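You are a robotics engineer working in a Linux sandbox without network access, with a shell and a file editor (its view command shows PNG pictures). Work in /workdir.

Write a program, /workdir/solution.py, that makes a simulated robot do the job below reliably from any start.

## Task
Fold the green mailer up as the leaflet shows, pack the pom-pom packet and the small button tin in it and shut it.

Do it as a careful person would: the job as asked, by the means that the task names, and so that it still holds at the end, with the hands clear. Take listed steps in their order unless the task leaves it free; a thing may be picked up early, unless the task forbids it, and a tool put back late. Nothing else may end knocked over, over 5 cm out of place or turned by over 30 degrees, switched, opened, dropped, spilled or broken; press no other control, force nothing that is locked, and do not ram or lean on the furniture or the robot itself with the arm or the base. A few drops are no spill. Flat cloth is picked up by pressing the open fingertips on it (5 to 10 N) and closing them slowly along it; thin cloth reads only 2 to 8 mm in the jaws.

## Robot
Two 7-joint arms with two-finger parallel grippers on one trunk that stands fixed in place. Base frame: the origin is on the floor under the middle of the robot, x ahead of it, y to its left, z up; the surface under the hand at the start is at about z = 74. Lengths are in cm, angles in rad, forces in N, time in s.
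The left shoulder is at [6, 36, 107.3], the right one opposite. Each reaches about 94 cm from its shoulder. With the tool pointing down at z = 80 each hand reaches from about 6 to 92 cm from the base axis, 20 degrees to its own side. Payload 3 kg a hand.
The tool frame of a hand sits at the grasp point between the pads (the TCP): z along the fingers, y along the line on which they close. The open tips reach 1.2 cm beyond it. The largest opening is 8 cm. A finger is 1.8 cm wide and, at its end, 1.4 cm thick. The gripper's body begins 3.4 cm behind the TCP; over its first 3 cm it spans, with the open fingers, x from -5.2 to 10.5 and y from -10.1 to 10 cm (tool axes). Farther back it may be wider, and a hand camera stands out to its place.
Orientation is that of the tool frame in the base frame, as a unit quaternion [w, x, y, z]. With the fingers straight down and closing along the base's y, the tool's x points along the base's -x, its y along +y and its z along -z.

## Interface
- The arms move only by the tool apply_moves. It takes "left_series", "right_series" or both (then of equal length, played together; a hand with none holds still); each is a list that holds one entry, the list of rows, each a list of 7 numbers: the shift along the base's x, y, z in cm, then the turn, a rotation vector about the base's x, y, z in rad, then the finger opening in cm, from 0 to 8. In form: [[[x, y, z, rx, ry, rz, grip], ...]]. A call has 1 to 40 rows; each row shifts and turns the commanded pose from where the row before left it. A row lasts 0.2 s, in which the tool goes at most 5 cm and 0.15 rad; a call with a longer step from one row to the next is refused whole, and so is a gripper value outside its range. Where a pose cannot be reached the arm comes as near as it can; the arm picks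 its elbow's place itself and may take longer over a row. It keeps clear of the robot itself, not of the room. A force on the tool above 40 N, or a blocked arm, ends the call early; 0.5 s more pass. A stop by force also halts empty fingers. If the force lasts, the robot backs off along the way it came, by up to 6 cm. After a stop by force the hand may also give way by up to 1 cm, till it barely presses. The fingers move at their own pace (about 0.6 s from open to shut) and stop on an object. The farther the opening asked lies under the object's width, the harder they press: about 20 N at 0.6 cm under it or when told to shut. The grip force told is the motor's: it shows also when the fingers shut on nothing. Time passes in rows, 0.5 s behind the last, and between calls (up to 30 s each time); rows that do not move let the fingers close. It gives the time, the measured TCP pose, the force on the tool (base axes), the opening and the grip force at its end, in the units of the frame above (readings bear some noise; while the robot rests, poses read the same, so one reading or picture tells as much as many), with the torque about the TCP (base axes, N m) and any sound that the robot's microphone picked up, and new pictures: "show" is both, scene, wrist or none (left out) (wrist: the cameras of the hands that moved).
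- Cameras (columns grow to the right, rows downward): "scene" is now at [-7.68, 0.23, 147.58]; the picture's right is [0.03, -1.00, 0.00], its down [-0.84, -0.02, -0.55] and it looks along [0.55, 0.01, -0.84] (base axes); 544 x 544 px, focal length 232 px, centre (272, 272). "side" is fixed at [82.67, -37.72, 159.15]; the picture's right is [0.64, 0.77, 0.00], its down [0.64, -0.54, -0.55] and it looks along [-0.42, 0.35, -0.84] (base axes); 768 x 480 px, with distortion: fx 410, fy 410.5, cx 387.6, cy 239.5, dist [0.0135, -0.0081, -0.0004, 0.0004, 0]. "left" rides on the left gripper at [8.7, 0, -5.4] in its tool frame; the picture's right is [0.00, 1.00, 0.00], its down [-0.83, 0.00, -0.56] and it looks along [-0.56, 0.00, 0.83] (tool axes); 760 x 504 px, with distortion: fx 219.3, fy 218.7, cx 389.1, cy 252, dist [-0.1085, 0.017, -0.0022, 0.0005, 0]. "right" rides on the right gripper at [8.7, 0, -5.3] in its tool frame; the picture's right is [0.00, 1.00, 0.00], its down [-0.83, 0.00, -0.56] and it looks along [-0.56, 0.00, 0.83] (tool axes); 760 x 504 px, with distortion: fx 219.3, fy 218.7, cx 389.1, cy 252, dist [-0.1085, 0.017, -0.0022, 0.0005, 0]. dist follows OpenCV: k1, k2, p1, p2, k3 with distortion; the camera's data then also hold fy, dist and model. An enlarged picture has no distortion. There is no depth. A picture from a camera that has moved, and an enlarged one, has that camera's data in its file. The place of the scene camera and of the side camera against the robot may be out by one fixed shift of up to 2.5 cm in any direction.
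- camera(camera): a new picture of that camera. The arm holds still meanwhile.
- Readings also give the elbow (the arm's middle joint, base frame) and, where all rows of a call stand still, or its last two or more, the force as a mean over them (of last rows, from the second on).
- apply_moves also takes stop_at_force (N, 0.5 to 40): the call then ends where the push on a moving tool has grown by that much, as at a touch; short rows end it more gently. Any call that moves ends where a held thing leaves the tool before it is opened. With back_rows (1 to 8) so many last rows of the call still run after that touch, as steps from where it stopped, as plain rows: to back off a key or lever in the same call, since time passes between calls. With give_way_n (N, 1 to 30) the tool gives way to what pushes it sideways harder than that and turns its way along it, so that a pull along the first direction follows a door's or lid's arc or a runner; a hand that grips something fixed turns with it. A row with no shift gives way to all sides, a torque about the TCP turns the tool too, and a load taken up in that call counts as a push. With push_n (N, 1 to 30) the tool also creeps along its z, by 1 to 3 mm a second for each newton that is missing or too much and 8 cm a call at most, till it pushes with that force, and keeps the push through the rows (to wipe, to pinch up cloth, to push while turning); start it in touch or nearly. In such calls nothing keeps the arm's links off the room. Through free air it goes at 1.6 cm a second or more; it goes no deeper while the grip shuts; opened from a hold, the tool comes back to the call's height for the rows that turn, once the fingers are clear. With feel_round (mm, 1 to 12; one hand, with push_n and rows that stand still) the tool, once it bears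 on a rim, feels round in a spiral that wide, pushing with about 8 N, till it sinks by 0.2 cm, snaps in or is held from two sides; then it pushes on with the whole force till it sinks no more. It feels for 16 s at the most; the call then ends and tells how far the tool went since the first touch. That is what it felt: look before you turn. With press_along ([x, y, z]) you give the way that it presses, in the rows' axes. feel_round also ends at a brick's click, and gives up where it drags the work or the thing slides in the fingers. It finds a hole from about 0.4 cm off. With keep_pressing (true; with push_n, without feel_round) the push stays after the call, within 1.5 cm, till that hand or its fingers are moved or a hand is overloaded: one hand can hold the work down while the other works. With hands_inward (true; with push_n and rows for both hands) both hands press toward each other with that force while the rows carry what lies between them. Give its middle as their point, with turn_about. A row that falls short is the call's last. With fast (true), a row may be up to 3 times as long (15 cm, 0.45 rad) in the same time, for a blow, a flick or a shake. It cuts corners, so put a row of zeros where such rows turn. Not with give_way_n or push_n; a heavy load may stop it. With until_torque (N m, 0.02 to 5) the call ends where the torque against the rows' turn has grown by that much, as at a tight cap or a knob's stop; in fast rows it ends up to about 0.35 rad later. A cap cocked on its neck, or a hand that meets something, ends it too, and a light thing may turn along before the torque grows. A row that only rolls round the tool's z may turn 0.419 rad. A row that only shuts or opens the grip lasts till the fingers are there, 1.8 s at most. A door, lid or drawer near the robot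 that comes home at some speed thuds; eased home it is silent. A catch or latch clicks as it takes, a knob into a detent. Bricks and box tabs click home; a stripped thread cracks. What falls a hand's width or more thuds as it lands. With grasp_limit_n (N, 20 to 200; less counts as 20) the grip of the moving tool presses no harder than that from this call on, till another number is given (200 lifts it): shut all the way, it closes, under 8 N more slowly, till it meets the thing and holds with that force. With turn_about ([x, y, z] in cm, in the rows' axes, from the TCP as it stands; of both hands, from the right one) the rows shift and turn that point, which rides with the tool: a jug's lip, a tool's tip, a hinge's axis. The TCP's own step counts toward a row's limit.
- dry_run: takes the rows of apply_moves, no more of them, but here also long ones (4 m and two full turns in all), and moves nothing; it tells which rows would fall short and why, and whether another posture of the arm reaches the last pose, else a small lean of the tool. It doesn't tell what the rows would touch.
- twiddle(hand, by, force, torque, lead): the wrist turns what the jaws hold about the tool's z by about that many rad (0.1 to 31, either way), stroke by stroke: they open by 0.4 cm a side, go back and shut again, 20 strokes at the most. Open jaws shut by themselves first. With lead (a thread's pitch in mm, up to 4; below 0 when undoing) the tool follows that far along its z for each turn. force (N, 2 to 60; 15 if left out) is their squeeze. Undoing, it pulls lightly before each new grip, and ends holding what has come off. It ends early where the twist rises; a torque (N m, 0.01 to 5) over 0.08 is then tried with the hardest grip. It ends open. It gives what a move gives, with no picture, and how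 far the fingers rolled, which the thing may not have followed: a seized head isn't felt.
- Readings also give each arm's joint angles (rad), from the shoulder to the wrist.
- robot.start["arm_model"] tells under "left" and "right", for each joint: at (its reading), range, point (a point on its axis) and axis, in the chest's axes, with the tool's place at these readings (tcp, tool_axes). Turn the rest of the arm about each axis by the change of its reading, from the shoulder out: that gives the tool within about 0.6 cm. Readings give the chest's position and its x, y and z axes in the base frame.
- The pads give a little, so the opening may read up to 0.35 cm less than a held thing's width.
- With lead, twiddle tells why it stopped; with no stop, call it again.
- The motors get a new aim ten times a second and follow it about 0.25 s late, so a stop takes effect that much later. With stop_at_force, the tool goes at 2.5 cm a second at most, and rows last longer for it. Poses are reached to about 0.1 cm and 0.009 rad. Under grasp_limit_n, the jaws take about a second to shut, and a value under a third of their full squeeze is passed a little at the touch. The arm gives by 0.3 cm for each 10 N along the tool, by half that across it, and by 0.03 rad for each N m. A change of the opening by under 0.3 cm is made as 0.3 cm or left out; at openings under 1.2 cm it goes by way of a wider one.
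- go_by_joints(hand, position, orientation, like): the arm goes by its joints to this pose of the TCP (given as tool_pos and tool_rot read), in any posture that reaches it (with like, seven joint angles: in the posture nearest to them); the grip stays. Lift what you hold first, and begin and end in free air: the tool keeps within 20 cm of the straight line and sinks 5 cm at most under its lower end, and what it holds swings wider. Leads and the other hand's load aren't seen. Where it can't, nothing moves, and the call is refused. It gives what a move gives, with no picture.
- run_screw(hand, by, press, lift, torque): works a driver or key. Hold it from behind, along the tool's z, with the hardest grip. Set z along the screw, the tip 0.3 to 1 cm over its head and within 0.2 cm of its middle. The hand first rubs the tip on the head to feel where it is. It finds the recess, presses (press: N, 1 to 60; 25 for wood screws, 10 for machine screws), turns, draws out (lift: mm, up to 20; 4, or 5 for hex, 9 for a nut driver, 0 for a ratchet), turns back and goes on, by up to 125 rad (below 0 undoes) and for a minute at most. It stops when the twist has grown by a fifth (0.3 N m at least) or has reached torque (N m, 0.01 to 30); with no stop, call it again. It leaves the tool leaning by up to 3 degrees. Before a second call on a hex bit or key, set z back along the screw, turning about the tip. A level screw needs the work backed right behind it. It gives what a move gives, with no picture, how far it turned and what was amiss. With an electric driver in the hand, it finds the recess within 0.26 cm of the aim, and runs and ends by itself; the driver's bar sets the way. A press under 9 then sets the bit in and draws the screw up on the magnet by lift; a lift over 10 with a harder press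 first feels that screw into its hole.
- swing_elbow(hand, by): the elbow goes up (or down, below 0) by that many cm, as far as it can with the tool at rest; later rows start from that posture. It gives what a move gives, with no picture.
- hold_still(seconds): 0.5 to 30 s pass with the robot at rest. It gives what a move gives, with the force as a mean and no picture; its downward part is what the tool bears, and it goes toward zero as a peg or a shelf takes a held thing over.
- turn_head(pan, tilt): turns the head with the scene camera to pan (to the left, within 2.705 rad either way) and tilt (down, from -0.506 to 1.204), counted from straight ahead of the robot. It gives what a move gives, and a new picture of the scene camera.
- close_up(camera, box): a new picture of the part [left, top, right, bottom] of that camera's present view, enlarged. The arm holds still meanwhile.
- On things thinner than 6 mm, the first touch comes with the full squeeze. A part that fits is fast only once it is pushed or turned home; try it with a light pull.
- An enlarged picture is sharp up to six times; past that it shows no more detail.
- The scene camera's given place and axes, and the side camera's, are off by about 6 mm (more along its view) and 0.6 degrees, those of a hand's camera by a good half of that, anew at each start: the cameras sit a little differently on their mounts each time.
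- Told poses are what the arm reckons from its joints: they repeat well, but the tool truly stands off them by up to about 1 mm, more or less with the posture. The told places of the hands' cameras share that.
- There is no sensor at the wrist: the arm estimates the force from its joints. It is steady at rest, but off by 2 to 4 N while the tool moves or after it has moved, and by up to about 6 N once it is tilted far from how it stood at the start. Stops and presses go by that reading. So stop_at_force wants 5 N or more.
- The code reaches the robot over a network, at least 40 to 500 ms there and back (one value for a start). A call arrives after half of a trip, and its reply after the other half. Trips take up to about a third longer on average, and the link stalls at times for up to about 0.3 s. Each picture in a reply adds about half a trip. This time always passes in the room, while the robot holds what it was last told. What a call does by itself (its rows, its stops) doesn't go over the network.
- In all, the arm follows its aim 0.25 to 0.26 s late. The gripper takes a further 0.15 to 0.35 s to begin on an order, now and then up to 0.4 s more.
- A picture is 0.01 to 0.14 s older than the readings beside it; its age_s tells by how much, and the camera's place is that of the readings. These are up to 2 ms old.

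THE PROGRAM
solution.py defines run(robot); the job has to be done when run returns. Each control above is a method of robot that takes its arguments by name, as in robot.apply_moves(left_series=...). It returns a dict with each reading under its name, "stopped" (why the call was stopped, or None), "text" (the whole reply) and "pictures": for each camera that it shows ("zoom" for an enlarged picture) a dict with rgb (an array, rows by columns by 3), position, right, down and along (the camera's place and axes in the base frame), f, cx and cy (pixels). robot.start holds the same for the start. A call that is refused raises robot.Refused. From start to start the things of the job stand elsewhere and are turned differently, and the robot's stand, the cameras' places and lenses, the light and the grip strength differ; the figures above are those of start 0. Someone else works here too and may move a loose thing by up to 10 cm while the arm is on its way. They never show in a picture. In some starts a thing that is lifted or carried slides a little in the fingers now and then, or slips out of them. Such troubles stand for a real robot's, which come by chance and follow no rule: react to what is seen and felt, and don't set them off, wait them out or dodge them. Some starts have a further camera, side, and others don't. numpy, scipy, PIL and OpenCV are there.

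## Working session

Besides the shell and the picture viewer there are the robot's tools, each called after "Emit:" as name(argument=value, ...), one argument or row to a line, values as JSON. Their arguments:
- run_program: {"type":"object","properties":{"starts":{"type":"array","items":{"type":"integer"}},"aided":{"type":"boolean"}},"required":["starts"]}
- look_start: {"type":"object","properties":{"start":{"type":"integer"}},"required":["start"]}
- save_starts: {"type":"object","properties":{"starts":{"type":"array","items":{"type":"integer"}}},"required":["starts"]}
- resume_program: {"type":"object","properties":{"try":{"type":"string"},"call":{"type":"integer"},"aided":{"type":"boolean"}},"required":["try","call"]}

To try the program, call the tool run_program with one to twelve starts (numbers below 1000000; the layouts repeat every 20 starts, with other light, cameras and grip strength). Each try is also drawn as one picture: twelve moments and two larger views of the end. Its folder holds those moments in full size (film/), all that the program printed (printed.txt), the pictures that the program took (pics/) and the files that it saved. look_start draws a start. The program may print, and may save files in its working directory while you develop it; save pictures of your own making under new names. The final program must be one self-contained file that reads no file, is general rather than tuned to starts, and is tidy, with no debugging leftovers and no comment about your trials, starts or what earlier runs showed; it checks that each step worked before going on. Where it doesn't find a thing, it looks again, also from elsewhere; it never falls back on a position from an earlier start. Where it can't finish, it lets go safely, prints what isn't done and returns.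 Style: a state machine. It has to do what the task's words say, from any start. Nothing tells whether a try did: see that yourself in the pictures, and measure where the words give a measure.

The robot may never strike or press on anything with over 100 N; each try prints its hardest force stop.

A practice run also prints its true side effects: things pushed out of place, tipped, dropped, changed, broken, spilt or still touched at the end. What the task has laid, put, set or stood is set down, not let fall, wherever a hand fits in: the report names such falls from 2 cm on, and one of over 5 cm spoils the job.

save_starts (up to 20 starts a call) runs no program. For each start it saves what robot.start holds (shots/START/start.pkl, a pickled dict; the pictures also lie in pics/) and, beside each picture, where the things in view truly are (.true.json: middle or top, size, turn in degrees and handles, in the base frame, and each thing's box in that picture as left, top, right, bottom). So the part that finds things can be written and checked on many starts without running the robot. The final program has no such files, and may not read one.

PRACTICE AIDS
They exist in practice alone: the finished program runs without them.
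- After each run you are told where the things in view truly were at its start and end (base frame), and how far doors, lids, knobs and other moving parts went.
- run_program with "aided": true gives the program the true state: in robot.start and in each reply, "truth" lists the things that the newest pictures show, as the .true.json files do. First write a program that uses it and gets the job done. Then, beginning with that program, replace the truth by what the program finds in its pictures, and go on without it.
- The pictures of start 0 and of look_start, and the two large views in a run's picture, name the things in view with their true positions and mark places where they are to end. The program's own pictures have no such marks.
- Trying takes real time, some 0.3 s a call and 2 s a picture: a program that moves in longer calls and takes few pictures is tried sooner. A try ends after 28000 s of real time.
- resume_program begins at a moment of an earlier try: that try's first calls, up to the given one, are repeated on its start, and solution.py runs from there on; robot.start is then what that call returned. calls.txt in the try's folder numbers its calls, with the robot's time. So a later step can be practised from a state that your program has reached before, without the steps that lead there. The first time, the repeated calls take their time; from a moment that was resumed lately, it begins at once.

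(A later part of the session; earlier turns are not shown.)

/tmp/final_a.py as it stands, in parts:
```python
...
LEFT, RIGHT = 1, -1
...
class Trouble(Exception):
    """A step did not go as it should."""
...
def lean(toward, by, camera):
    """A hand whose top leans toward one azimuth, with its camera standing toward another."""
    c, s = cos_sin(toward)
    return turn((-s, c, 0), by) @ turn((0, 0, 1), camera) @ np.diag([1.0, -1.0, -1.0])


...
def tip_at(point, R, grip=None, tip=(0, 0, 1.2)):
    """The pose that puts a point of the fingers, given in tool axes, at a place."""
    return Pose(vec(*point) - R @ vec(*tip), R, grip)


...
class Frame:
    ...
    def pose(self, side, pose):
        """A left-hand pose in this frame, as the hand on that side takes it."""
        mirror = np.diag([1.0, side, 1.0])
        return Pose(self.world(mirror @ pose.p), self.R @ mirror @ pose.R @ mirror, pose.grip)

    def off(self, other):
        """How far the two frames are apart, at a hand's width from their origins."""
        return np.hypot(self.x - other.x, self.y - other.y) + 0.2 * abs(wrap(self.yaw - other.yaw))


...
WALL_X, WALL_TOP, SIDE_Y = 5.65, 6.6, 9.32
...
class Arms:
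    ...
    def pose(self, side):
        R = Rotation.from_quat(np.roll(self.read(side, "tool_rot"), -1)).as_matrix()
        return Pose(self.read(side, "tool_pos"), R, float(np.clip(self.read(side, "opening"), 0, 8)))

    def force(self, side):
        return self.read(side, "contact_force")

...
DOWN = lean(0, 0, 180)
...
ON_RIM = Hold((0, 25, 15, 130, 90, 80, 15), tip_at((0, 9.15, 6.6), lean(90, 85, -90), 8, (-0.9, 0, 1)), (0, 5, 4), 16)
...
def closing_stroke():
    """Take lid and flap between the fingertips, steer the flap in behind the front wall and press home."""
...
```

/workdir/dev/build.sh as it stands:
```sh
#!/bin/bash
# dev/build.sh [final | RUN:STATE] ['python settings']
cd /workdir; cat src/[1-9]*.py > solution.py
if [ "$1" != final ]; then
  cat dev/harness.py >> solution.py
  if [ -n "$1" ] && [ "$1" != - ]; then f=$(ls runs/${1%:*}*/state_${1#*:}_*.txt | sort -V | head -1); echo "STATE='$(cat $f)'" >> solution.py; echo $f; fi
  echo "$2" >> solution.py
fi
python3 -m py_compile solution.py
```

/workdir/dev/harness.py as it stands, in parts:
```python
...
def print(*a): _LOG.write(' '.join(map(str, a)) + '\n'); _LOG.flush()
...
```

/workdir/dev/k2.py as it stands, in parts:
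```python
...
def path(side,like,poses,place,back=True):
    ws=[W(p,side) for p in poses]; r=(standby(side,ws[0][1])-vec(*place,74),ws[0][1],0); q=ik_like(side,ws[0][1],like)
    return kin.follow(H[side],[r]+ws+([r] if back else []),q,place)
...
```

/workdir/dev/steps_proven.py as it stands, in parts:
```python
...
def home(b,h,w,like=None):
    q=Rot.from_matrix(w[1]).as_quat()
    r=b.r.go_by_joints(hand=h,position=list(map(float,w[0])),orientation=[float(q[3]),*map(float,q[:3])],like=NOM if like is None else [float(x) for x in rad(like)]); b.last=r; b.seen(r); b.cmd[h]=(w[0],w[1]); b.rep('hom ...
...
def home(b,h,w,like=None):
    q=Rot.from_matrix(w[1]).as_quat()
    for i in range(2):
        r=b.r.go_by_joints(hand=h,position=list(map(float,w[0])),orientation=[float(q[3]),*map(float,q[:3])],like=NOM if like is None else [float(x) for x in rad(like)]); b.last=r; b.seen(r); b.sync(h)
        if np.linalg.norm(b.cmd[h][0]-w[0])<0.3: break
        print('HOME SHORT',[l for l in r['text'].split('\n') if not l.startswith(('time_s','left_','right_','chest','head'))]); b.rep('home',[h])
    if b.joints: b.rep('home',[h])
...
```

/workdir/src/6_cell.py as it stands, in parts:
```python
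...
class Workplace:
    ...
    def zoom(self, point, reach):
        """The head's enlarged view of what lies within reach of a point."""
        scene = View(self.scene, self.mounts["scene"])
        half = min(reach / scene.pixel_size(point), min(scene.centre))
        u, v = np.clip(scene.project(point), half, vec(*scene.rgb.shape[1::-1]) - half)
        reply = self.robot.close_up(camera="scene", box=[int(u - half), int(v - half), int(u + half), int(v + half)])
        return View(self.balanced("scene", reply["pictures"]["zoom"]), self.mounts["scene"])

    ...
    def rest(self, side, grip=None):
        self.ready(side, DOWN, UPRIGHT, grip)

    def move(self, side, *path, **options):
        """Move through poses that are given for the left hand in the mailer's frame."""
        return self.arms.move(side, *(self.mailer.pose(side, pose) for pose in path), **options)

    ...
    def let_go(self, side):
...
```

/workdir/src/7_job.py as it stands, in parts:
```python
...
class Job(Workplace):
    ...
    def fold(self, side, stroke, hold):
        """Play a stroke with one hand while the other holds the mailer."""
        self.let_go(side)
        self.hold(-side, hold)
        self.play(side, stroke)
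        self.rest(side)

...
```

Emit:
resume_program(
  try="083_start61",
  call=483,
  aided=true,
)

```text
start 61: the program ran to its end; ended at 1111 s after 91 calls; force stops 0; side effects: none; picture: runs/086_start61/film.png
truly, at the start (base frame, cm): green mailer middle [39.3, 3.2, 74.1], turned -61.0 degrees; pom-pom packet middle [45.2, 46.1, 74.9], turned -170.0 degrees; green mailer inside top [39.7, 3.4, 74.3], turned -61.0 degrees; small button tin middle [37.2, -24.9, 74.9], turned 80.0 degrees; green mailer left lid wing middle [49.5, 20.9, 74.1], turned to 0.0 degrees (shut 90.0, open 0.0); green mailer right inner wall middle [48.8, -13.7, 74.1], turned to 0.0 degrees (shut 90.0, open 0.0); green mailer right wall top middle [47.2, -10.7, 74.1], turned to 0.0 degrees (shut 90.0, open 0.0); green mailer right outer wall middle [45.5, -7.7, 74.1], turned to -0.0 degrees (shut 90.0, open 0.0); green mailer tuck flap middle [61.8, 15.8, 74.1], turned to -0.0 degrees (shut 90.0, open 0.0); green mailer right front ear middle [37.4, -11.0, 74.1], turned to -0.0 degrees (shut 90.0, open 0.0); green mailer right back ear middle [52.5, -2.6, 74.1], turned to 0.0 degrees (shut 90.0, open 0.0); green mailer lid middle [54.6, 11.7, 74.1], turned to -0.0 degrees (shut 90.0, open 0.0); green mailer left back ear middle [41.3, 17.5, 74.1], turned to 0.0 degrees (shut 90.0, open 0.0); green mailer back wall middle [47.0, 7.5, 74.1], turned to -0.0 degrees (shut 90.0, open 0.0); green mailer right lid wing middle [59.7, 2.6, 74.1], turned to 0.0 degrees (shut 90.0, open 0.0); green mailer front wall middle [31.7, -1.1, 74.1], turned to 0.0 degrees (shut 90.0, open 0.0)
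truly, at the end (base frame, cm): green mailer middle [52.6, 0.0, 74.1], turned -88.0 degrees; pom-pom packet middle [52.4, 2.9, 75.2], turned -178.0 degrees; green mailer inside top [53.0, 0.0, 74.3], turned -88.0 degrees; small button tin middle [52.4, -2.9, 75.2], turned 69.0 degrees; green mailer left lid wing middle [57.8, 8.4, 86.4], turned to 91.9 degrees (shut 90.0, open 0.0); green mailer right lid wing middle [58.4, -7.9, 86.4], turned to 92.0 degrees (shut 90.0, open 0.0); green mailer left wall top middle [52.3, 9.0, 80.5], turned to 79.9 degrees (shut 90.0, open 0.0); green mailer right wall top middle [53.0, -9.0, 80.5], turned to 85.6 degrees (shut 90.0, open 0.0); green mailer left outer wall middle [52.3, 9.4, 77.3], turned to 89.6 degrees (shut 90.0, open 0.0); green mailer right front ear middle [49.8, -9.1, 77.2], turned to 89.5 degrees (shut 90.0, open 0.0); green mailer left front ear middle [49.2, 8.9, 77.2], turned to 89.5 degrees (shut 90.0, open 0.0); green mailer right outer wall middle [53.0, -9.3, 77.3], turned to 89.6 degrees (shut 90.0, open 0.0); green mailer left inner wall middle [52.3, 8.7, 77.5], turned to 99.4 degrees (shut 90.0, open 0.0); green mailer right inner wall middle [53.0, -8.6, 77.4], turned to 93.7 degrees (shut 90.0, open 0.0); green mailer left back ear middle [55.5, 9.2, 77.2], turned to 89.5 degrees (shut 90.0, open 0.0); green mailer right back ear middle [56.1, -8.9, 77.2], turned to 89.5 degrees (shut 90.0, open 0.0)
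truly, parts that move: green mailer left lid wing turns from 90 (shut) to 0 (open) degrees: 0 at the start, -2.2 to 157.2 on the way, 91.9 at the end; green mailer right inner wall turns from 90 (shut) to 0 (open) degrees: 0 at the start, 0 to 107.4 on the way, 93.7 at the end; green mailer right wall top turns from 90 (shut) to 0 (open) degrees: 0 at the start, -0.2 to 99.3 on the way, 85.6 at the end; green mailer right outer wall turns from 90 (shut) to 0 (open) degrees: -0 at the start, -0 to 90.4 on the way, 89.6 at the end; green mailer tuck flap turns from 90 (shut) to 0 (open) degrees: -0 at the start, -0 to 103.8 on the way, 59.9 at the end; green mailer right front ear turns from 90 (shut) to 0 (open) degrees: -0 at the start, -40.5 to 139.4 on the way, 89.5 at the end; green mailer right back ear turns from 90 (shut) to 0 (open) degrees: 0 at the start, -43.9 to 159.7 on the way, 89.5 at the end; green mailer lid turns from 90 (shut) to 0 (open) degrees: -0 at the start, -39.8 to 9 on the way, -20.2 at the end
```

```bash
cd /workdir && cat $(ls -d runs/* | tail -1)/log.txt | grep -v 'look\|in_place'
```

```text
9.0 ok [ 0.2  0.3 18.2] [  0.19 -10.03   7.6 ]
9.15 ok [ 1.3  0.7 15.7] [  0.17 -10.06   7.59]
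9.25 ok [ 1.1  1.2 18.4] [  0.13 -10.12   7.59]
9.35 ok [ 2.7  1.4 17.3] [  0.08 -10.24   7.58]
9.45 ok [-0.3  0.7 16.9] [  0.03 -10.36   7.4 ]
9.55 ok [ 0.1  2.7 16.4] [  0.16 -10.45   7.4 ]
```

```bash
cd /workdir && cat > solution.py <<'EOF'
def run(robot):
    s = robot.start
    print(s["right_tool_pos"], s["right_contact_force"], s["right_opening"], s["text"][-300:])
    robot.close_up(camera="scene", box=[240, 170, 340, 270]); robot.camera(camera="right")
EOF
sed -n 486,500p runs/084_start100/calls.txt
```

```text
486 950.0 s apply_moves
487 952.3 s apply_moves
488 952.4 s close_up
489 953.6 s apply_moves
490 954.4 s apply_moves
491 955.5 s hold_still
492 957.3 s apply_moves
493 958.1 s apply_moves
494 959.2 s apply_moves
495 960.0 s apply_moves
496 960.8 s apply_moves
497 961.8 s apply_moves
498 962.8 s apply_moves
499 964.0 s apply_moves
500 966.9 s go_by_joints
```

Emit:
resume_program(
  try="084_start100",
  call=496,
)

```text
start 100: the program ran to its end; ended at 961 s after 2 calls; force stops 0; side effects: kit mailer right side is still touched; kit mailer right roll is still touched; picture: runs/087_start100/film.png
truly, at the start (base frame, cm): green mailer middle [44.3, -0.2, 74.1], turned -133.0 degrees; pom-pom packet middle [39.4, 29.6, 74.9], turned -112.0 degrees; green mailer inside top [44.5, -0.4, 74.3], turned -133.0 degrees; small button tin middle [53.0, -28.9, 74.9], turned 17.0 degrees; green mailer left inner wall middle [57.5, 14.0, 74.1], turned to 0.0 degrees (shut 90.0, open 0.0); end board middle [50.5, 50.3, 79.1], turned -90.0 degrees; green mailer right lid wing middle [49.8, -19.8, 74.1], turned to 0.0 degrees (shut 90.0, open 0.0); green mailer tuck flap middle [63.0, -17.8, 74.1], turned to -0.0 degrees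 (shut 90.0, open 0.0); green mailer left wall top middle [55.2, 11.5, 74.1], turned to 0.0 degrees (shut 90.0, open 0.0); green mailer left front ear middle [45.8, 14.1, 74.1], turned to -0.0 degrees (shut 90.0, open 0.0); green mailer lid middle [57.0, -12.1, 74.1], turned to -0.0 degrees (shut 90.0, open 0.0); green mailer left outer wall middle [52.8, 8.9, 74.1], turned to -0.0 degrees (shut 90.0, open 0.0); green mailer right back ear middle [42.7, -14.5, 74.1], turned to 0.0 degrees (shut 90.0, open 0.0); green mailer back wall middle [50.7, -6.2, 74.1], turned to -0.0 degrees (shut 90.0, open 0.0); locking pin middle [56.3, 58.7, 76.6], turned -90.0 degrees; green mailer left back ear middle [58.4, 2.3, 74.1], turned to 0.0 degrees (shut 90.0, open 0.0)
truly, at the end (base frame, cm): green mailer middle [52.4, 0.4, 74.1], turned -92.0 degrees; pom-pom packet middle [53.6, 3.4, 75.2], turned 178.0 degrees; green mailer inside top [52.8, 0.4, 74.3], turned -92.0 degrees; small button tin middle [52.3, -2.5, 75.2], turned 15.0 degrees; green mailer right wall top middle [52.1, -8.5, 80.5], turned to 80.9 degrees (shut 90.0, open 0.0); green mailer right outer wall middle [52.1, -8.9, 77.3], turned to 90.4 degrees (shut 90.0, open 0.0); green mailer right inner wall middle [52.1, -8.2, 77.4], turned to 98.4 degrees (shut 90.0, open 0.0); green mailer right lid wing middle [57.6, -7.9, 86.4], turned to 91.8 degrees (shut 90.0, open 0.0); green mailer back wall middle [58.1, 0.3, 77.3], turned to 89.3 degrees (shut 90.0, open 0.0); green mailer front wall middle [46.7, 0.6, 77.3], turned to 90.1 degrees (shut 90.0, open 0.0); green mailer lid middle [60.1, 0.2, 85.6], turned to -20.1 degrees (shut 90.0, open 0.0); green mailer tuck flap middle [60.2, 0.2, 92.9], turned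 to 59.6 degrees (shut 90.0, open 0.0); green mailer left wall top middle [52.7, 9.4, 80.5], turned to 82.6 degrees (shut 90.0, open 0.0); green mailer left inner wall middle [52.7, 9.1, 77.4], turned to 96.7 degrees (shut 90.0, open 0.0); green mailer left lid wing middle [58.2, 8.4, 86.4], turned to 92.0 degrees (shut 90.0, open 0.0); green mailer left back ear middle [55.9, 9.3, 77.2], turned to 89.5 degrees (shut 90.0, open 0.0)
truly, parts that move: green mailer left inner wall turns from 90 (shut) to 0 (open) degrees: 0 at the start, 0 to 96.7 on the way, 96.7 at the end; green mailer right lid wing turns from 90 (shut) to 0 (open) degrees: 0 at the start, 0 to 91.8 on the way, 91.8 at the end; green mailer tuck flap turns from 90 (shut) to 0 (open) degrees: -0 at the start, -0 to 59.6 on the way, 59.6 at the end; green mailer left wall top turns from 90 (shut) to 0 (open) degrees: 0 at the start, 0 to 82.6 on the way, 82.6 at the end; green mailer left front ear turns from 90 (shut) to 0 (open) degrees: -0 at the start, -0 to -0 on the way, -0 at the end; green mailer lid turns from 90 (shut) to 0 (open) degrees: -0 at the start, -20.2 to -0 on the way, -20.1 at the end; green mailer left outer wall turns from 90 (shut) to 0 (open) degrees: -0 at the start, -0 to -0 on the way, -0 at the end; green mailer right back ear turns from 90 (shut) to 0 (open) degrees: 0 at the start, 0 to 0 on the way, 0 at the end
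[52.46, -10.09, 81.53] [-1.0, -9.8, 6.5] 8.01 t angles: [0.056, 0.682, 0.082, 2.201, 1.677, 1.407, 0.248]
right_elbow: [32.21, -33.91, 126.59]
right joints allow a turn about the tool's z of: [1.745, -3.84]
chest position: [-0.03, 0.0, 107.32]
chest axes: [[1.0, 0.0, 0.0003], [0.0, 1.0, 0.0], [-0.0003, 0.0, 1.0]]
head pan, tilt: [-0.002, 0.972]
```

```bash
cd /workdir && dev/build.sh 083_start61:21 'LOOKS=True;VERBOSE=True
ON_RIM=ON_RIM._replace(pose=ON_RIM.pose.shifted(0,-0.5))
'
```

```text
runs/083_start61/state_21_483.txt
```

Emit:
resume_program(
  try="083_start61",
  call=483,
  aided=true,
)

```text
start 61: the program ran to its end; ended at 1074 s after 50 calls; force stops 0; side effects: none; picture: runs/088_start61/film.png
truly, at the start (base frame, cm): green mailer middle [39.3, 3.2, 74.1], turned -61.0 degrees; pom-pom packet middle [45.2, 46.1, 74.9], turned -170.0 degrees; green mailer inside top [39.7, 3.4, 74.3], turned -61.0 degrees; small button tin middle [37.2, -24.9, 74.9], turned 80.0 degrees; green mailer left lid wing middle [49.5, 20.9, 74.1], turned to 0.0 degrees (shut 90.0, open 0.0); green mailer right inner wall middle [48.8, -13.7, 74.1], turned to 0.0 degrees (shut 90.0, open 0.0); green mailer right wall top middle [47.2, -10.7, 74.1], turned to 0.0 degrees (shut 90.0, open 0.0); green mailer right outer wall middle [45.5, -7.7, 74.1], turned to -0.0 degrees (shut 90.0, open 0.0); green mailer tuck flap middle [61.8, 15.8, 74.1], turned to -0.0 degrees (shut 90.0, open 0.0); green mailer right front ear middle [37.4, -11.0, 74.1], turned to -0.0 degrees (shut 90.0, open 0.0); green mailer right back ear middle [52.5, -2.6, 74.1], turned to 0.0 degrees (shut 90.0, open 0.0); green mailer lid middle [54.6, 11.7, 74.1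], turned to -0.0 degrees (shut 90.0, open 0.0); green mailer left back ear middle [41.3, 17.5, 74.1], turned to 0.0 degrees (shut 90.0, open 0.0); green mailer back wall middle [47.0, 7.5, 74.1], turned to -0.0 degrees (shut 90.0, open 0.0); green mailer right lid wing middle [59.7, 2.6, 74.1], turned to 0.0 degrees (shut 90.0, open 0.0); green mailer front wall middle [31.7, -1.1, 74.1], turned to 0.0 degrees (shut 90.0, open 0.0)
truly, at the end (base frame, cm): green mailer middle [52.5, -0.2, 74.1], turned -87.0 degrees; pom-pom packet middle [52.3, 2.7, 75.2], turned -177.0 degrees; green mailer inside top [52.9, -0.2, 74.3], turned -87.0 degrees; small button tin middle [52.3, -3.1, 75.2], turned 69.0 degrees; green mailer right wall top middle [52.9, -9.2, 80.4], turned to 91.8 degrees (shut 90.0, open 0.0); green mailer left wall top middle [52.0, 8.8, 80.5], turned to 80.6 degrees (shut 90.0, open 0.0); green mailer right outer wall middle [53.0, -9.6, 77.3], turned to 89.6 degrees (shut 90.0, open 0.0); green mailer left outer wall middle [52.0, 9.1, 77.3], turned to 89.6 degrees (shut 90.0, open 0.0); green mailer right lid wing middle [53.0, -8.3, 77.9], turned to 92.3 degrees (shut 90.0, open 0.0); green mailer right inner wall middle [52.9, -8.9, 77.3], turned to 87.6 degrees (shut 90.0, open 0.0); green mailer left inner wall middle [52.1, 8.4, 77.5], turned to 98.6 degrees (shut 90.0, open 0.0); green mailer left lid wing middle [52.2, 7.9, 77.9], turned to 91.9 degrees (shut 90.0, open 0.0); green mailer right back ear middle [56.0, -9.1, 77.1], turned to 89.7 degrees (shut 90.0, open 0.0); green mailer lid middle [52.5, -0.2, 80.2], turned to 91.2 degrees (shut 90.0, open 0.0); green mailer front wall middle [46.8, -0.5, 77.3], turned to 89.2 degrees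 (shut 90.0, open 0.0); green mailer tuck flap middle [47.1, -0.5, 77.2], turned to 88.4 degrees (shut 90.0, open 0.0)
truly, parts that move: green mailer left lid wing turns from 90 (shut) to 0 (open) degrees: 0 at the start, 0 to 92 on the way, 91.9 at the end; green mailer right inner wall turns from 90 (shut) to 0 (open) degrees: 0 at the start, 0 to 99.1 on the way, 87.6 at the end; green mailer right wall top turns from 90 (shut) to 0 (open) degrees: 0 at the start, 0 to 92.8 on the way, 91.8 at the end; green mailer right outer wall turns from 90 (shut) to 0 (open) degrees: -0 at the start, -0 to 90.4 on the way, 89.6 at the end; green mailer tuck flap turns from 90 (shut) to 0 (open) degrees: -0 at the start, -0 to 122.6 on the way, 88.4 at the end; green mailer right front ear turns from 90 (shut) to 0 (open) degrees: -0 at the start, -0 to -0 on the way, -0 at the end; green mailer right back ear turns from 90 (shut) to 0 (open) degrees: 0 at the start, 0 to 90 on the way, 89.7 at the end; green mailer lid turns from 90 (shut) to 0 (open) degrees: -0 at the start, -26.2 to 91.2 on the way, 91.2 at the end
```

```bash
cd /workdir && cat $(ls -d runs/* | tail -1)/log.txt | cut -c1-75
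```

```text
   #484 apply r [50.51 -9.33 79.99] F[ 4  2 -1] g3.04 q[15,25,19,138,-136,4
   #485 apply r [45.46 -9.55 86.96] F[4 2 0] g3.04 q[16,8,22,149,-127,40,-2
   #486 go_by r [ 47.99 -27.03  98.  ] F[4 2 0] g3.04 q[2,-12,10,147,3,45,9
   #487 go_by r [ 47.3  -13.06 110.85] F[0 3 3] g3.04 q[1,-9,2,144,87,85,45
   #488 apply r [ 47.39 -13.07 110.78] F[0 2 2] g7.99 q[1,-9,2,143,87,85,45
   #489 apply r [ 53.6  -14.89  88.56] F[2 0 2] g7.99 q[0,29,1,127,86,85,22
    #490 in_place True q1.00 n263 (52.9,-0.4,2.7) err(0.3,-0.2,0.7)
   #491 apply r [53.34 -9.95 83.53] F[1 3 2] g7.99 q[2,37,4,123,91,81,18] e
   #492 apply r [53.34 -9.9  82.34] F[2 2 1] g7.99 q[2,39,4,122,91,81,17] e
   #493 hold_  
   #494 apply r [53.36 -9.83 81.64] F[-2  2 12] g7.99 q[2,40,4,121,91,81,17
   #495 apply r [53.36 -9.83 81.64] F[ 2  2 12] g7.99 q[2,40,4,121,91,81,17
   #496 apply r [53.36 -9.82 81.6 ] F[ 1  2 14] g7.99 q[2,40,4,121,91,81,17
   #497 apply r [53.37 -9.82 81.57] F[ 1  2 14] g7.99 q[2,41,4,121,91,81,17
   #498 apply r [53.37 -9.84 81.55] F[ 1  3 14] g7.99 q[2,41,4,121,91,81,17
   #499 go_by l [44.35 26.86 98.5 ] F[ 3 -1  1] g3.96 q[-8,-12,20,142,8,63,
   #500 apply l [44.32 26.85 98.5 ] F[ 3 -1  1] g7.66 q[-8,-12,20,142,8,63,
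   #501 apply l [63.11  3.07 94.79] F[ 2 -2  4] g7.66 q[7,36,25,85,-7,73,-5
   #502 apply l [63.14  3.13 93.71] F[ 2 -2  4] g7.66 q[8,37,25,86,-7,72,-5
   #503 apply l [62.12  3.09 92.5 ] F[ 2 -2  4] g7.99 q[7,36,25,89,-7,69,-5
   #504 apply l [61.69  3.07 91.56] F[ 2 -1  5] g7.99 q[7,36,25,91,-7,67,-5
   #505 apply l [61.17  3.06 91.67] F[ 3 -1  3] g6.7 q[7,35,25,92,-7,67,-53
   #506 apply l [60.53  3.03 91.82] F[ 3 -1  2] g5.51 q[7,34,26,93,-6,66,-5
   #507 apply l [59.58  3.   91.94] F[ 3 -1  3] g4.22 q[7,33,26,96,-6,66,-5
   #508 apply l [56.93  2.87 91.02] F[ 3 -1  4] g4.22 q[6,29,26,104,-6,59,-
   #509 apply l [54.51  2.74 89.96] F[ 2 -2  4] g4.59 q[8,23,26,115,-10,46,
   #510 apply l [52.4   2.6  88.35] F[ 2 -2  2] g4.59 q[13,20,22,125,-19,33
   #511 apply l [50.87  2.54 86.41] F[ 0 -2  4] g4.82 q[21,19,14,130,-35,23
   #512 apply l [50.57  2.51 84.74] F[ 3 -2  2] g4.62 q[25,21,9,130,-44,19,
   #513 hold_  
   #514 apply l [50.31  2.48 84.03] F[-2 -1  4] g5.64 q[27,21,7,131,-48,18,
   #515 apply l [50.55  2.44 83.22] F[-2  0  3] g5.97 q[25,23,9,130,-45,19,
   #516 apply l [50.53  2.44 83.13] F[-3 -2  5] g5.97 q[19,24,15,129,-35,22
   #517 apply l [50.53  2.42 82.86] F[-2 -2  7] g6.01 q[15,25,20,127,-28,26
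   #518 apply l [50.37  2.41 83.08] F[ 2  2 12] g6.17 q[11,26,24,125,-21,31
   #519 apply l [50.17  2.38 82.77] F[ 4  0 12] g6.27 q[8,28,27,123,-17,35,
   #520 apply l [50.21  2.4  82.4 ] F[ 4  1 15] g6.01 q[5,31,30,118,-12,43,
   #521 hold_  
   #522 apply l [49.98  2.46 82.68] F[ 3 -2  1] g6.01 q[5,31,30,118,-11,44,
   #523 apply l [49.93  2.52 91.74] F[ 1  0 -1] g6.01 q[1,20,35,117,-4,54,-
   #524 go_by l [47.93 27.02 98.01] F[ 2 -2 -2] g6.01 q[0,-13,12,147,4,45,8
   #525 apply r [53.3  -9.73 82.07] F[1 3 2] g7.99 q[2,40,5,122,91,81,17] e
   #526 apply r [ 53.56 -14.74  86.03] F[1 2 1] g7.99 q[0,33,2,125,86,85,20
   #527 go_by r [ 48.03 -27.02  97.95] F[1 0 2] g7.99 q[3,-12,8,147,2,45,10
   #528 go_by r [ 47.89 -24.55  98.21] F[1 0 1] g7.99 q[-15,-14,28,147,23,4
   #529 apply r [ 53.44 -11.35  87.99] F[1 0 2] g7.99 q[-8,17,33,133,0,28,-
   #530 hold_  
    side view q0.85 (52.5,0.6,2.5) lid~99 back 88
   #532 go_by r [ 47.95 -27.01  98.  ] F[1 0 1] g7.99 q[0,-12,11,147,3,45,9
    side view q0.98 (52.6,-0.3,3.1) lid~98 flap~82 back 88
    #533 look (52.6,-0.3,3.1) err(0.1,-0.1,0.1) q0.98 n193 lid~98 flap~82
21 [483] shut the lid t=1074 F15 e36 m24r4 (52.6,-0.3,3.1) err(0.1,-0.1,0.1
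The mailer is folded, packed and shut.
```

```bash
cd /workdir && dev/build.sh 083_start61:21 'LOOKS=True;VERBOSE=True
ON_RIM=ON_RIM._replace(pose=ON_RIM.pose.shifted(0,-0.8))
'
```

```text
runs/083_start61/state_21_483.txt
```

Emit:
resume_program(
  try="083_start61",
  call=483,
  aided=true,
)

```text
start 61: the program ran to its end; ended at 1071 s after 49 calls; force stops 0; side effects: none; picture: runs/089_start61/film.png
truly, at the start (base frame, cm): green mailer middle [39.3, 3.2, 74.1], turned -61.0 degrees; pom-pom packet middle [45.2, 46.1, 74.9], turned -170.0 degrees; green mailer inside top [39.7, 3.4, 74.3], turned -61.0 degrees; small button tin middle [37.2, -24.9, 74.9], turned 80.0 degrees; green mailer left lid wing middle [49.5, 20.9, 74.1], turned to 0.0 degrees (shut 90.0, open 0.0); green mailer right inner wall middle [48.8, -13.7, 74.1], turned to 0.0 degrees (shut 90.0, open 0.0); green mailer right wall top middle [47.2, -10.7, 74.1], turned to 0.0 degrees (shut 90.0, open 0.0); green mailer right outer wall middle [45.5, -7.7, 74.1], turned to -0.0 degrees (shut 90.0, open 0.0); green mailer tuck flap middle [61.8, 15.8, 74.1], turned to -0.0 degrees (shut 90.0, open 0.0); green mailer right front ear middle [37.4, -11.0, 74.1], turned to -0.0 degrees (shut 90.0, open 0.0); green mailer right back ear middle [52.5, -2.6, 74.1], turned to 0.0 degrees (shut 90.0, open 0.0); green mailer lid middle [54.6, 11.7, 74.1], turned to -0.0 degrees (shut 90.0, open 0.0); green mailer left back ear middle [41.3, 17.5, 74.1], turned to 0.0 degrees (shut 90.0, open 0.0); green mailer back wall middle [47.0, 7.5, 74.1], turned to -0.0 degrees (shut 90.0, open 0.0); green mailer right lid wing middle [59.7, 2.6, 74.1], turned to 0.0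 degrees (shut 90.0, open 0.0); green mailer front wall middle [31.7, -1.1, 74.1], turned to 0.0 degrees (shut 90.0, open 0.0)
truly, at the end (base frame, cm): green mailer middle [52.7, 0.1, 74.1], turned -86.0 degrees; pom-pom packet middle [52.4, 3.0, 75.2], turned -176.0 degrees; green mailer inside top [53.1, 0.1, 74.3], turned -86.0 degrees; small button tin middle [52.5, -2.8, 75.2], turned 70.0 degrees; green mailer left wall top middle [52.1, 9.1, 80.5], turned to 80.6 degrees (shut 90.0, open 0.0); green mailer right wall top middle [53.2, -8.9, 80.4], turned to 93.9 degrees (shut 90.0, open 0.0); green mailer left lid wing middle [52.0, 8.2, 78.5], turned to 91.9 degrees (shut 90.0, open 0.0); green mailer left outer wall middle [52.1, 9.4, 77.3], turned to 89.6 degrees (shut 90.0, open 0.0); green mailer right lid wing middle [53.0, -8.0, 78.5], turned to 92.3 degrees (shut 90.0, open 0.0); green mailer right outer wall middle [53.2, -9.2, 77.3], turned to 89.6 degrees (shut 90.0, open 0.0); green mailer left inner wall middle [52.1, 8.7, 77.5], turned to 98.7 degrees (shut 90.0, open 0.0); green mailer right inner wall middle [53.2, -8.5, 77.3], turned to 85.4 degrees (shut 90.0, open 0.0); green mailer right back ear middle [56.3, -8.7, 77.1], turned to 89.5 degrees (shut 90.0, open 0.0); green mailer lid middle [52.7, 0.1, 80.9], turned to 84.6 degrees (shut 90.0, open 0.0); green mailer tuck flap middle [47.3, -0.2, 78.4], turned to 94.6 degrees (shut 90.0, open 0.0); green mailer front wall middle [47.0, -0.2, 77.3], turned to 89.5 degrees (shut 90.0, open 0.0)
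truly, parts that move: green mailer left lid wing turns from 90 (shut) to 0 (open) degrees: 0 at the start, 0 to 92 on the way, 91.9 at the end; green mailer right inner wall turns from 90 (shut) to 0 (open) degrees: 0 at the start, 0 to 99.1 on the way, 85.4 at the end; green mailer right wall top turns from 90 (shut) to 0 (open) degrees: 0 at the start, 0 to 93.9 on the way, 93.9 at the end; green mailer right outer wall turns from 90 (shut) to 0 (open) degrees: -0 at the start, -0 to 90.4 on the way, 89.6 at the end; green mailer tuck flap turns from 90 (shut) to 0 (open) degrees: -0 at the start, -0 to 116 on the way, 94.6 at the end; green mailer right front ear turns from 90 (shut) to 0 (open) degrees: -0 at the start, -0 to -0 on the way, -0 at the end; green mailer right back ear turns from 90 (shut) to 0 (open) degrees: 0 at the start, 0 to 90.1 on the way, 89.5 at the end; green mailer lid turns from 90 (shut) to 0 (open) degrees: -0 at the start, -25.6 to 84.7 on the way, 84.6 at the end
```

```bash
cd /workdir && cat $(ls -d runs/* | tail -1)/log.txt | cut -c1-62 | sed -n '11,16p;30,42p;46,70p'
```

```text
   #494 apply r [53.32 -9.54 81.63] F[-1  2  9] g7.99 q[3,40,4
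   #495 apply r [53.32 -9.53 81.58] F[-1  2 13] g7.99 q[2,41,4
   #496 apply r [53.32 -9.52 81.57] F[ 1  2 14] g7.99 q[2,41,5
   #497 apply r [53.31 -9.51 81.56] F[ 1  2 14] g7.99 q[2,41,5
   #498 apply r [53.31 -9.49 81.53] F[ 0  2 16] g7.99 q[2,41,5
   #499 go_by l [44.37 26.83 98.51] F[ 3 -1  2] g3.96 q[-10,-1
   #513 apply l [50.29  2.47 83.92] F[-1 -1  3] g5.58 q[28,21,
   #514 apply l [50.52  2.43 83.28] F[-2 -1  6] g6.04 q[26,23,
   #515 apply l [50.5   2.42 83.06] F[-4  0  6] g6.01 q[20,24,
   #516 apply l [50.49  2.41 82.87] F[-1 -2  8] g6.04 q[15,25,
   #517 apply l [50.31  2.42 82.99] F[ 1  2 12] g6.17 q[11,26,
   #518 apply l [50.29  2.37 83.07] F[ 6  2 18] g6.24 q[9,27,2
   #519 apply l [50.37  2.35 83.13] F[ 0 -1  4] g5.97 q[7,28,2
   #520 hold_  
   #521 apply l [50.04  2.49 83.  ] F[ 5 -2  3] g6.01 q[5,30,3
   #522 apply l [49.9   2.54 91.75] F[ 2 -2  0] g5.97 q[1,20,3
   #523 go_by l [47.97 27.02 98.03] F[ 1 -2 -1] g5.97 q[0,-13,
   #524 apply r [53.63 -9.51 82.61] F[1 2 1] g7.99 q[2,39,5,12
   #525 apply r [ 53.87 -14.45  86.64] F[3 2 3] g7.99 q[0,33,2
   #529 hold_  
    side view q0.98 (52.2,0.9,3.7) lid~99 back 88
   #531 go_by r [ 47.99 -27.01  98.01] F[1 2 1] g7.99 q[0,-13,
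    side view q0.98 (52.8,0.0,3.8) lid~98 flap~90 back 88
    #532 look (52.8,0.0,3.8) err(0.1,-0.1,-0.2) q0.98 n164 lid
21 [483] shut the lid t=1071 F19 e36 m24r4 (52.8,0.0,3.8) err(
The mailer is folded, packed and shut.
```

```bash
cd /workdir && python3 - <<'EOF'
import cv2,glob,numpy as np
rows=[]
for r in ('088_start61','089_start61'):
    a=cv2.imread(sorted(glob.glob(f'runs/{r}/pics/*right.png'))[-1]); z=cv2.imread(sorted(glob.glob(f'runs/{r}/pics/*zoom.png'))[-1])
    rows.append(np.hstack([a,cv2.resize(z[150:400,150:400],(504,504))]))
cv2.imwrite('/tmp/s.png',np.vstack(rows))
EOF
```

```text
(no output)
```

View /tmp/s.png

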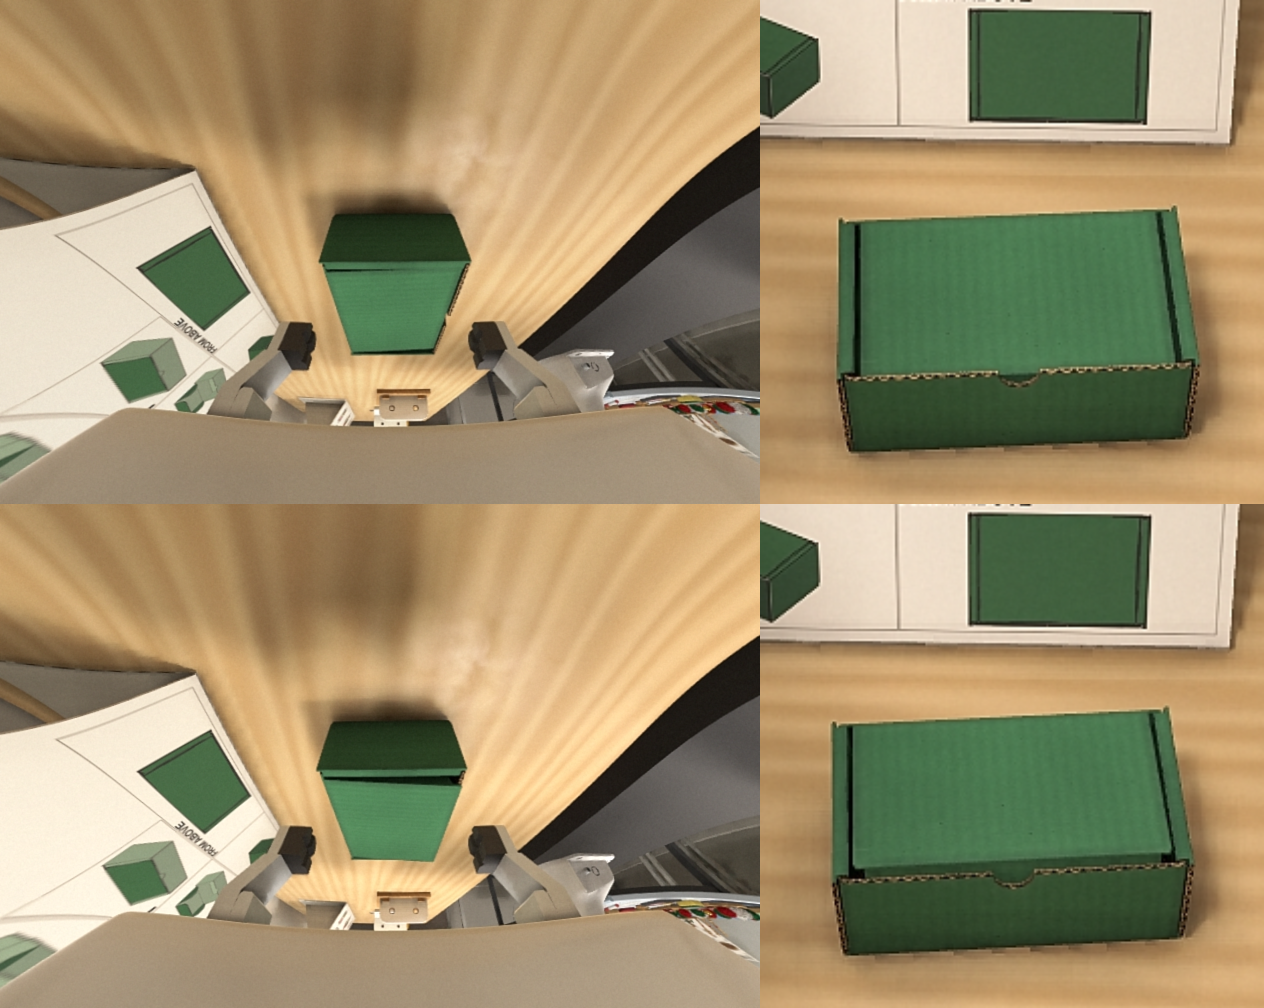

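```bash
cd /workdir && python3 - <<'EOF'
import sys
sys.path.insert(0,'/workdir/dev'); from sub import sub
sub(4,'tip_at((0, 9.15, 6.6), lean(90, 85, -90)','tip_at((0, 9, 6.6), lean(90, 85, -90)')
sub(7,'''    def shut_lid(self):
        """Close the lid, and look from the side whether it stays down with the hands off."""
        self.fold(LEFT, closing_stroke(), ON_RIM)
        self.let_go(RIGHT)
''','''    def press_lid(self):
        """Press the lid's front end down. The height at which it bears the fingertips tells whether it is home."""
        high, low, under = (tip_at((-3.7, 0, z), DOWN, 0) for z in (15, 9, 5.6))
        self.rest(LEFT, 0)
        self.move(LEFT, high, low)
        borne = self.move(LEFT, under, speed=0.15, stop_at_force=12)
        height = under.p[2] - self.arms.pose(LEFT).p[2] + self.table.z
        print("   held: lid", borne, 5.6 - height, self.arms.force(LEFT))
        self.move(LEFT, high)
        self.rest(LEFT)
        if not borne or 5.6 - height > WALL_TOP + 0.1:
            raise Trouble("the lid doesn't go home")

    def shut_lid(self):
        """Close the lid, and look from the side whether it stays down with the hands off."""
        self.fold(LEFT, closing_stroke(), ON_RIM)
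        self.let_go(RIGHT)
        self.press_lid()
''')
EOF
dev/build.sh 083_start61:21 'LOOKS=True;VERBOSE=True
ON_RIM=ON_RIM._replace(pose=ON_RIM.pose.shifted(0,-0.65))
'
```

```text
runs/083_start61/state_21_483.txt
```

Emit:
resume_program(
  try="083_start61",
  call=483,
  aided=true,
)

```text
start 61: the program ran to its end; ended at 1086 s after 54 calls; force stops 0; side effects: none; picture: runs/090_start61/film.png
truly, at the start (base frame, cm): green mailer middle [39.3, 3.2, 74.1], turned -61.0 degrees; pom-pom packet middle [45.2, 46.1, 74.9], turned -170.0 degrees; green mailer inside top [39.7, 3.4, 74.3], turned -61.0 degrees; small button tin middle [37.2, -24.9, 74.9], turned 80.0 degrees; green mailer left lid wing middle [49.5, 20.9, 74.1], turned to 0.0 degrees (shut 90.0, open 0.0); green mailer right inner wall middle [48.8, -13.7, 74.1], turned to 0.0 degrees (shut 90.0, open 0.0); green mailer right wall top middle [47.2, -10.7, 74.1], turned to 0.0 degrees (shut 90.0, open 0.0); green mailer right outer wall middle [45.5, -7.7, 74.1], turned to -0.0 degrees (shut 90.0, open 0.0); green mailer tuck flap middle [61.8, 15.8, 74.1], turned to -0.0 degrees (shut 90.0, open 0.0); green mailer right front ear middle [37.4, -11.0, 74.1], turned to -0.0 degrees (shut 90.0, open 0.0); green mailer right back ear middle [52.5, -2.6, 74.1], turned to 0.0 degrees (shut 90.0, open 0.0); green mailer lid middle [54.6, 11.7, 74.1], turned to -0.0 degrees (shut 90.0, open 0.0); green mailer left back ear middle [41.3, 17.5, 74.1], turned to 0.0 degrees (shut 90.0, open 0.0); green mailer back wall middle [47.0, 7.5, 74.1], turned to -0.0 degrees (shut 90.0, open 0.0); green mailer right lid wing middle [59.7, 2.6, 74.1], turned to 0.0 degrees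 (shut 90.0, open 0.0); green mailer front wall middle [31.7, -1.1, 74.1], turned to 0.0 degrees (shut 90.0, open 0.0)
truly, at the end (base frame, cm): green mailer middle [52.6, 0.0, 74.1], turned -87.0 degrees; pom-pom packet middle [52.4, 2.9, 75.2], turned -177.0 degrees; green mailer inside top [53.0, 0.0, 74.3], turned -87.0 degrees; small button tin middle [52.4, -2.9, 75.2], turned 69.0 degrees; green mailer left wall top middle [52.2, 9.0, 80.5], turned to 80.5 degrees (shut 90.0, open 0.0); green mailer right wall top middle [53.0, -9.0, 80.4], turned to 92.1 degrees (shut 90.0, open 0.0); green mailer left outer wall middle [52.1, 9.4, 77.3], turned to 89.6 degrees (shut 90.0, open 0.0); green mailer right outer wall middle [53.1, -9.3, 77.3], turned to 89.6 degrees (shut 90.0, open 0.0); green mailer left inner wall middle [52.2, 8.6, 77.5], turned to 98.8 degrees (shut 90.0, open 0.0); green mailer left lid wing middle [52.3, 8.1, 77.9], turned to 91.9 degrees (shut 90.0, open 0.0); green mailer right lid wing middle [53.1, -8.1, 77.9], turned to 92.3 degrees (shut 90.0, open 0.0); green mailer right inner wall middle [53.0, -8.6, 77.3], turned to 87.2 degrees (shut 90.0, open 0.0); green mailer right back ear middle [56.1, -8.8, 77.1], turned to 89.5 degrees (shut 90.0, open 0.0); green mailer lid middle [52.7, 0.0, 80.2], turned to 91.5 degrees (shut 90.0, open 0.0); green mailer front wall middle [46.9, -0.3, 77.3], turned to 89.3 degrees (shut 90.0, open 0.0); green mailer tuck flap middle [47.2, -0.3, 77.2], turned to 88.1 degrees (shut 90.0, open 0.0)
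truly, parts that move: green mailer left lid wing turns from 90 (shut) to 0 (open) degrees: 0 at the start, 0 to 92 on the way, 91.9 at the end; green mailer right inner wall turns from 90 (shut) to 0 (open) degrees: 0 at the start, 0 to 99.1 on the way, 87.2 at the end; green mailer right wall top turns from 90 (shut) to 0 (open) degrees: 0 at the start, 0 to 93.1 on the way, 92.1 at the end; green mailer right outer wall turns from 90 (shut) to 0 (open) degrees: -0 at the start, -0 to 90.4 on the way, 89.6 at the end; green mailer tuck flap turns from 90 (shut) to 0 (open) degrees: -0 at the start, -0 to 115.9 on the way, 88.1 at the end; green mailer right front ear turns from 90 (shut) to 0 (open) degrees: -0 at the start, -0 to -0 on the way, -0 at the end; green mailer right back ear turns from 90 (shut) to 0 (open) degrees: 0 at the start, 0 to 90 on the way, 89.5 at the end; green mailer lid turns from 90 (shut) to 0 (open) degrees: -0 at the start, -25.1 to 91.5 on the way, 91.5 at the end
```

```bash
cd /workdir && cat $(ls -d runs/* | tail -1)/log.txt | cut -c1-92 | tail -24
```

```text
   #518 apply l [49.96  2.4  82.41] F[ 3 -1  6] g6.04 q[8,28,26,122,-15,36,-40] e29  
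   #519 apply l [50.17  2.42 82.36] F[ 0  1 16] g5.97 q[6,31,29,118,-11,43,-44] e29  
   #520 hold_  
   #521 apply l [49.92  2.43 82.77] F[ 1 -1  0] g6.01 q[6,30,29,118,-10,44,-45] e30  
   #522 apply l [49.88  2.49 91.79] F[ 2 -2  0] g6.01 q[2,20,34,118,-4,54,-48] e31  
   #523 go_by l [47.98 27.02 97.99] F[ 1 -2 -1] g6.01 q[0,-13,12,147,4,45,8] e34  
   #524 apply r [53.34 -9.43 82.15] F[2 3 2] g7.99 q[2,40,5,122,91,81,17] e-34  
   #525 apply r [ 53.56 -14.42  86.18] F[1 3 1] g7.99 q[0,33,2,126,86,85,20] e-36  
   #526 go_by r [ 47.99 -26.98  98.03] F[1 1 0] g7.99 q[1,-12,10,147,3,45,9] e-35  
   #527 apply l [47.99 27.01 98.01] F[ 1  0 -1] g0.0 q[0,-13,12,147,4,45,8] e34  
   #528 apply l [49.21 -0.59 84.22] F[1 0 1] g0.0 q[18,25,21,123,-16,33,54] e27  
   #529 apply l [49.23 -0.51 81.5 ] F[-1  0  2] g0.0 q[19,28,19,123,-18,30,55] e26  
   held: lid True 6.3000000000000025 [-1.1 -0.1  1.7]
   #530 apply l [49.1  -0.52 90.17] F[ 1 -2 -1] g0.0 q[16,18,23,123,-10,40,50] e28  
   #531 go_by l [47.95 27.   97.94] F[ 2 -2  0] g0.0 q[0,-12,12,147,3,45,9] e34  
   #532 go_by r [ 47.87 -24.56  98.21] F[1 0 2] g7.99 q[-17,-14,29,147,23,46,-97] e-32  
   #533 apply r [ 53.38 -11.38  88.05] F[1 0 2] g7.99 q[-7,16,32,133,0,29,-69] e-34  
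   #534 hold_  
    side view q0.98 (52.0,0.8,3.7) lid~99 back 88
   #536 go_by r [ 48.03 -26.95  97.99] F[ 0 -2  1] g7.99 q[0,-12,12,147,4,44,8] e-34  
    side view q0.99 (52.7,-0.1,3.1) lid~98 flap~90 back 88
    #537 look (52.7,-0.1,3.1) err(0.1,-0.1,0.1) q0.99 n184 lid~98 flap~90
21 [483] shut the lid t=1086 F16 e36 m24r4 (52.7,-0.1,3.1) err(0.1,-0.1,0.1) Lw=92 Rw=92 fla
The mailer is folded, packed and shut.
```

```bash
cd /workdir && python3 - <<'EOF'
import sys
sys.path.insert(0,'/workdir/dev'); from sub import sub
sub(7,'''        height = under.p[2] - self.arms.pose(LEFT).p[2] + self.table.z
        print("   held: lid", borne, 5.6 - height, self.arms.force(LEFT))
''','''        height = self.arms.pose(LEFT).p[2] - tip_at((0, 0, self.table.z), DOWN).p[2]
''')
sub(7,'5.6 - height > WALL_TOP + 0.1','height > WALL_TOP + 0.1')
EOF
tail -2 runs/089_start61/calls.txt; dev/build.sh 083_start61:21 'LOOKS=True;VERBOSE=True
def AFTER(job):
    job.holds={LEFT:None,RIGHT:None}; job.arms.aim={s:job.arms.pose(s) for s in HAND}; job.mailer=job.mailer.folded({"lid":90,"flap":90}); job.look(); job.press_lid(); job.look(); raise SystemExit
'
```

```text
531 1070.9 s go_by_joints
532 1071.1 s close_up
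runs/083_start61/state_21_483.txt
```

Emit:
resume_program(
  try="089_start61",
  call=532,
  aided=true,
)

```text
start 61: the program ran to its end; ended at 1085 s after 7 calls; force stops 0; side effects: none; picture: runs/091_start61/film.png
truly, at the start (base frame, cm): green mailer middle [39.3, 3.2, 74.1], turned -61.0 degrees; pom-pom packet middle [45.2, 46.1, 74.9], turned -170.0 degrees; green mailer inside top [39.7, 3.4, 74.3], turned -61.0 degrees; small button tin middle [37.2, -24.9, 74.9], turned 80.0 degrees; green mailer left lid wing middle [49.5, 20.9, 74.1], turned to 0.0 degrees (shut 90.0, open 0.0); green mailer right inner wall middle [48.8, -13.7, 74.1], turned to 0.0 degrees (shut 90.0, open 0.0); green mailer right wall top middle [47.2, -10.7, 74.1], turned to 0.0 degrees (shut 90.0, open 0.0); green mailer right outer wall middle [45.5, -7.7, 74.1], turned to -0.0 degrees (shut 90.0, open 0.0); green mailer tuck flap middle [61.8, 15.8, 74.1], turned to -0.0 degrees (shut 90.0, open 0.0); green mailer right front ear middle [37.4, -11.0, 74.1], turned to -0.0 degrees (shut 90.0, open 0.0); green mailer right back ear middle [52.5, -2.6, 74.1], turned to 0.0 degrees (shut 90.0, open 0.0); green mailer lid middle [54.6, 11.7, 74.1], turned to -0.0 degrees (shut 90.0, open 0.0); green mailer left back ear middle [41.3, 17.5, 74.1], turned to 0.0 degrees (shut 90.0, open 0.0); green mailer back wall middle [47.0, 7.5, 74.1], turned to -0.0 degrees (shut 90.0, open 0.0); green mailer right lid wing middle [59.7, 2.6, 74.1], turned to 0.0 degrees (shut 90.0, open 0.0); green mailer front wall middle [31.7, -1.1, 74.1], turned to 0.0 degrees (shut 90.0, open 0.0)
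truly, at the end (base frame, cm): green mailer middle [52.7, 0.1, 74.1], turned -86.0 degrees; pom-pom packet middle [52.4, 3.1, 75.2], turned -176.0 degrees; green mailer inside top [53.1, 0.1, 74.3], turned -86.0 degrees; small button tin middle [52.5, -2.8, 75.2], turned 70.0 degrees; green mailer left wall top middle [52.1, 9.1, 80.5], turned to 80.6 degrees (shut 90.0, open 0.0); green mailer right wall top middle [53.2, -8.9, 80.4], turned to 93.9 degrees (shut 90.0, open 0.0); green mailer left outer wall middle [52.1, 9.5, 77.3], turned to 89.6 degrees (shut 90.0, open 0.0); green mailer right outer wall middle [53.2, -9.2, 77.3], turned to 89.6 degrees (shut 90.0, open 0.0); green mailer left inner wall middle [52.1, 8.7, 77.5], turned to 98.7 degrees (shut 90.0, open 0.0); green mailer left lid wing middle [52.3, 8.2, 77.9], turned to 91.9 degrees (shut 90.0, open 0.0); green mailer right lid wing middle [53.3, -8.0, 77.9], turned to 92.3 degrees (shut 90.0, open 0.0); green mailer right inner wall middle [53.2, -8.5, 77.3], turned to 85.4 degrees (shut 90.0, open 0.0); green mailer right back ear middle [56.3, -8.7, 77.1], turned to 89.5 degrees (shut 90.0, open 0.0); green mailer lid middle [52.7, 0.1, 80.2], turned to 91.5 degrees (shut 90.0, open 0.0); green mailer front wall middle [47.0, -0.2, 77.3], turned to 89.3 degrees (shut 90.0, open 0.0); green mailer tuck flap middle [47.3, -0.2, 77.2], turned to 88.1 degrees (shut 90.0, open 0.0)
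truly, parts that move: green mailer left lid wing turns from 90 (shut) to 0 (open) degrees: 0 at the start, 0 to 92 on the way, 91.9 at the end; green mailer right inner wall turns from 90 (shut) to 0 (open) degrees: 0 at the start, 0 to 99.1 on the way, 85.4 at the end; green mailer right wall top turns from 90 (shut) to 0 (open) degrees: 0 at the start, 0 to 93.9 on the way, 93.9 at the end; green mailer right outer wall turns from 90 (shut) to 0 (open) degrees: -0 at the start, -0 to 90.4 on the way, 89.6 at the end; green mailer tuck flap turns from 90 (shut) to 0 (open) degrees: -0 at the start, -0 to 116 on the way, 88.1 at the end; green mailer right front ear turns from 90 (shut) to 0 (open) degrees: -0 at the start, -0 to -0 on the way, -0 at the end; green mailer right back ear turns from 90 (shut) to 0 (open) degrees: 0 at the start, 0 to 90.1 on the way, 89.5 at the end; green mailer lid turns from 90 (shut) to 0 (open) degrees: -0 at the start, -25.6 to 91.5 on the way, 91.5 at the end
```

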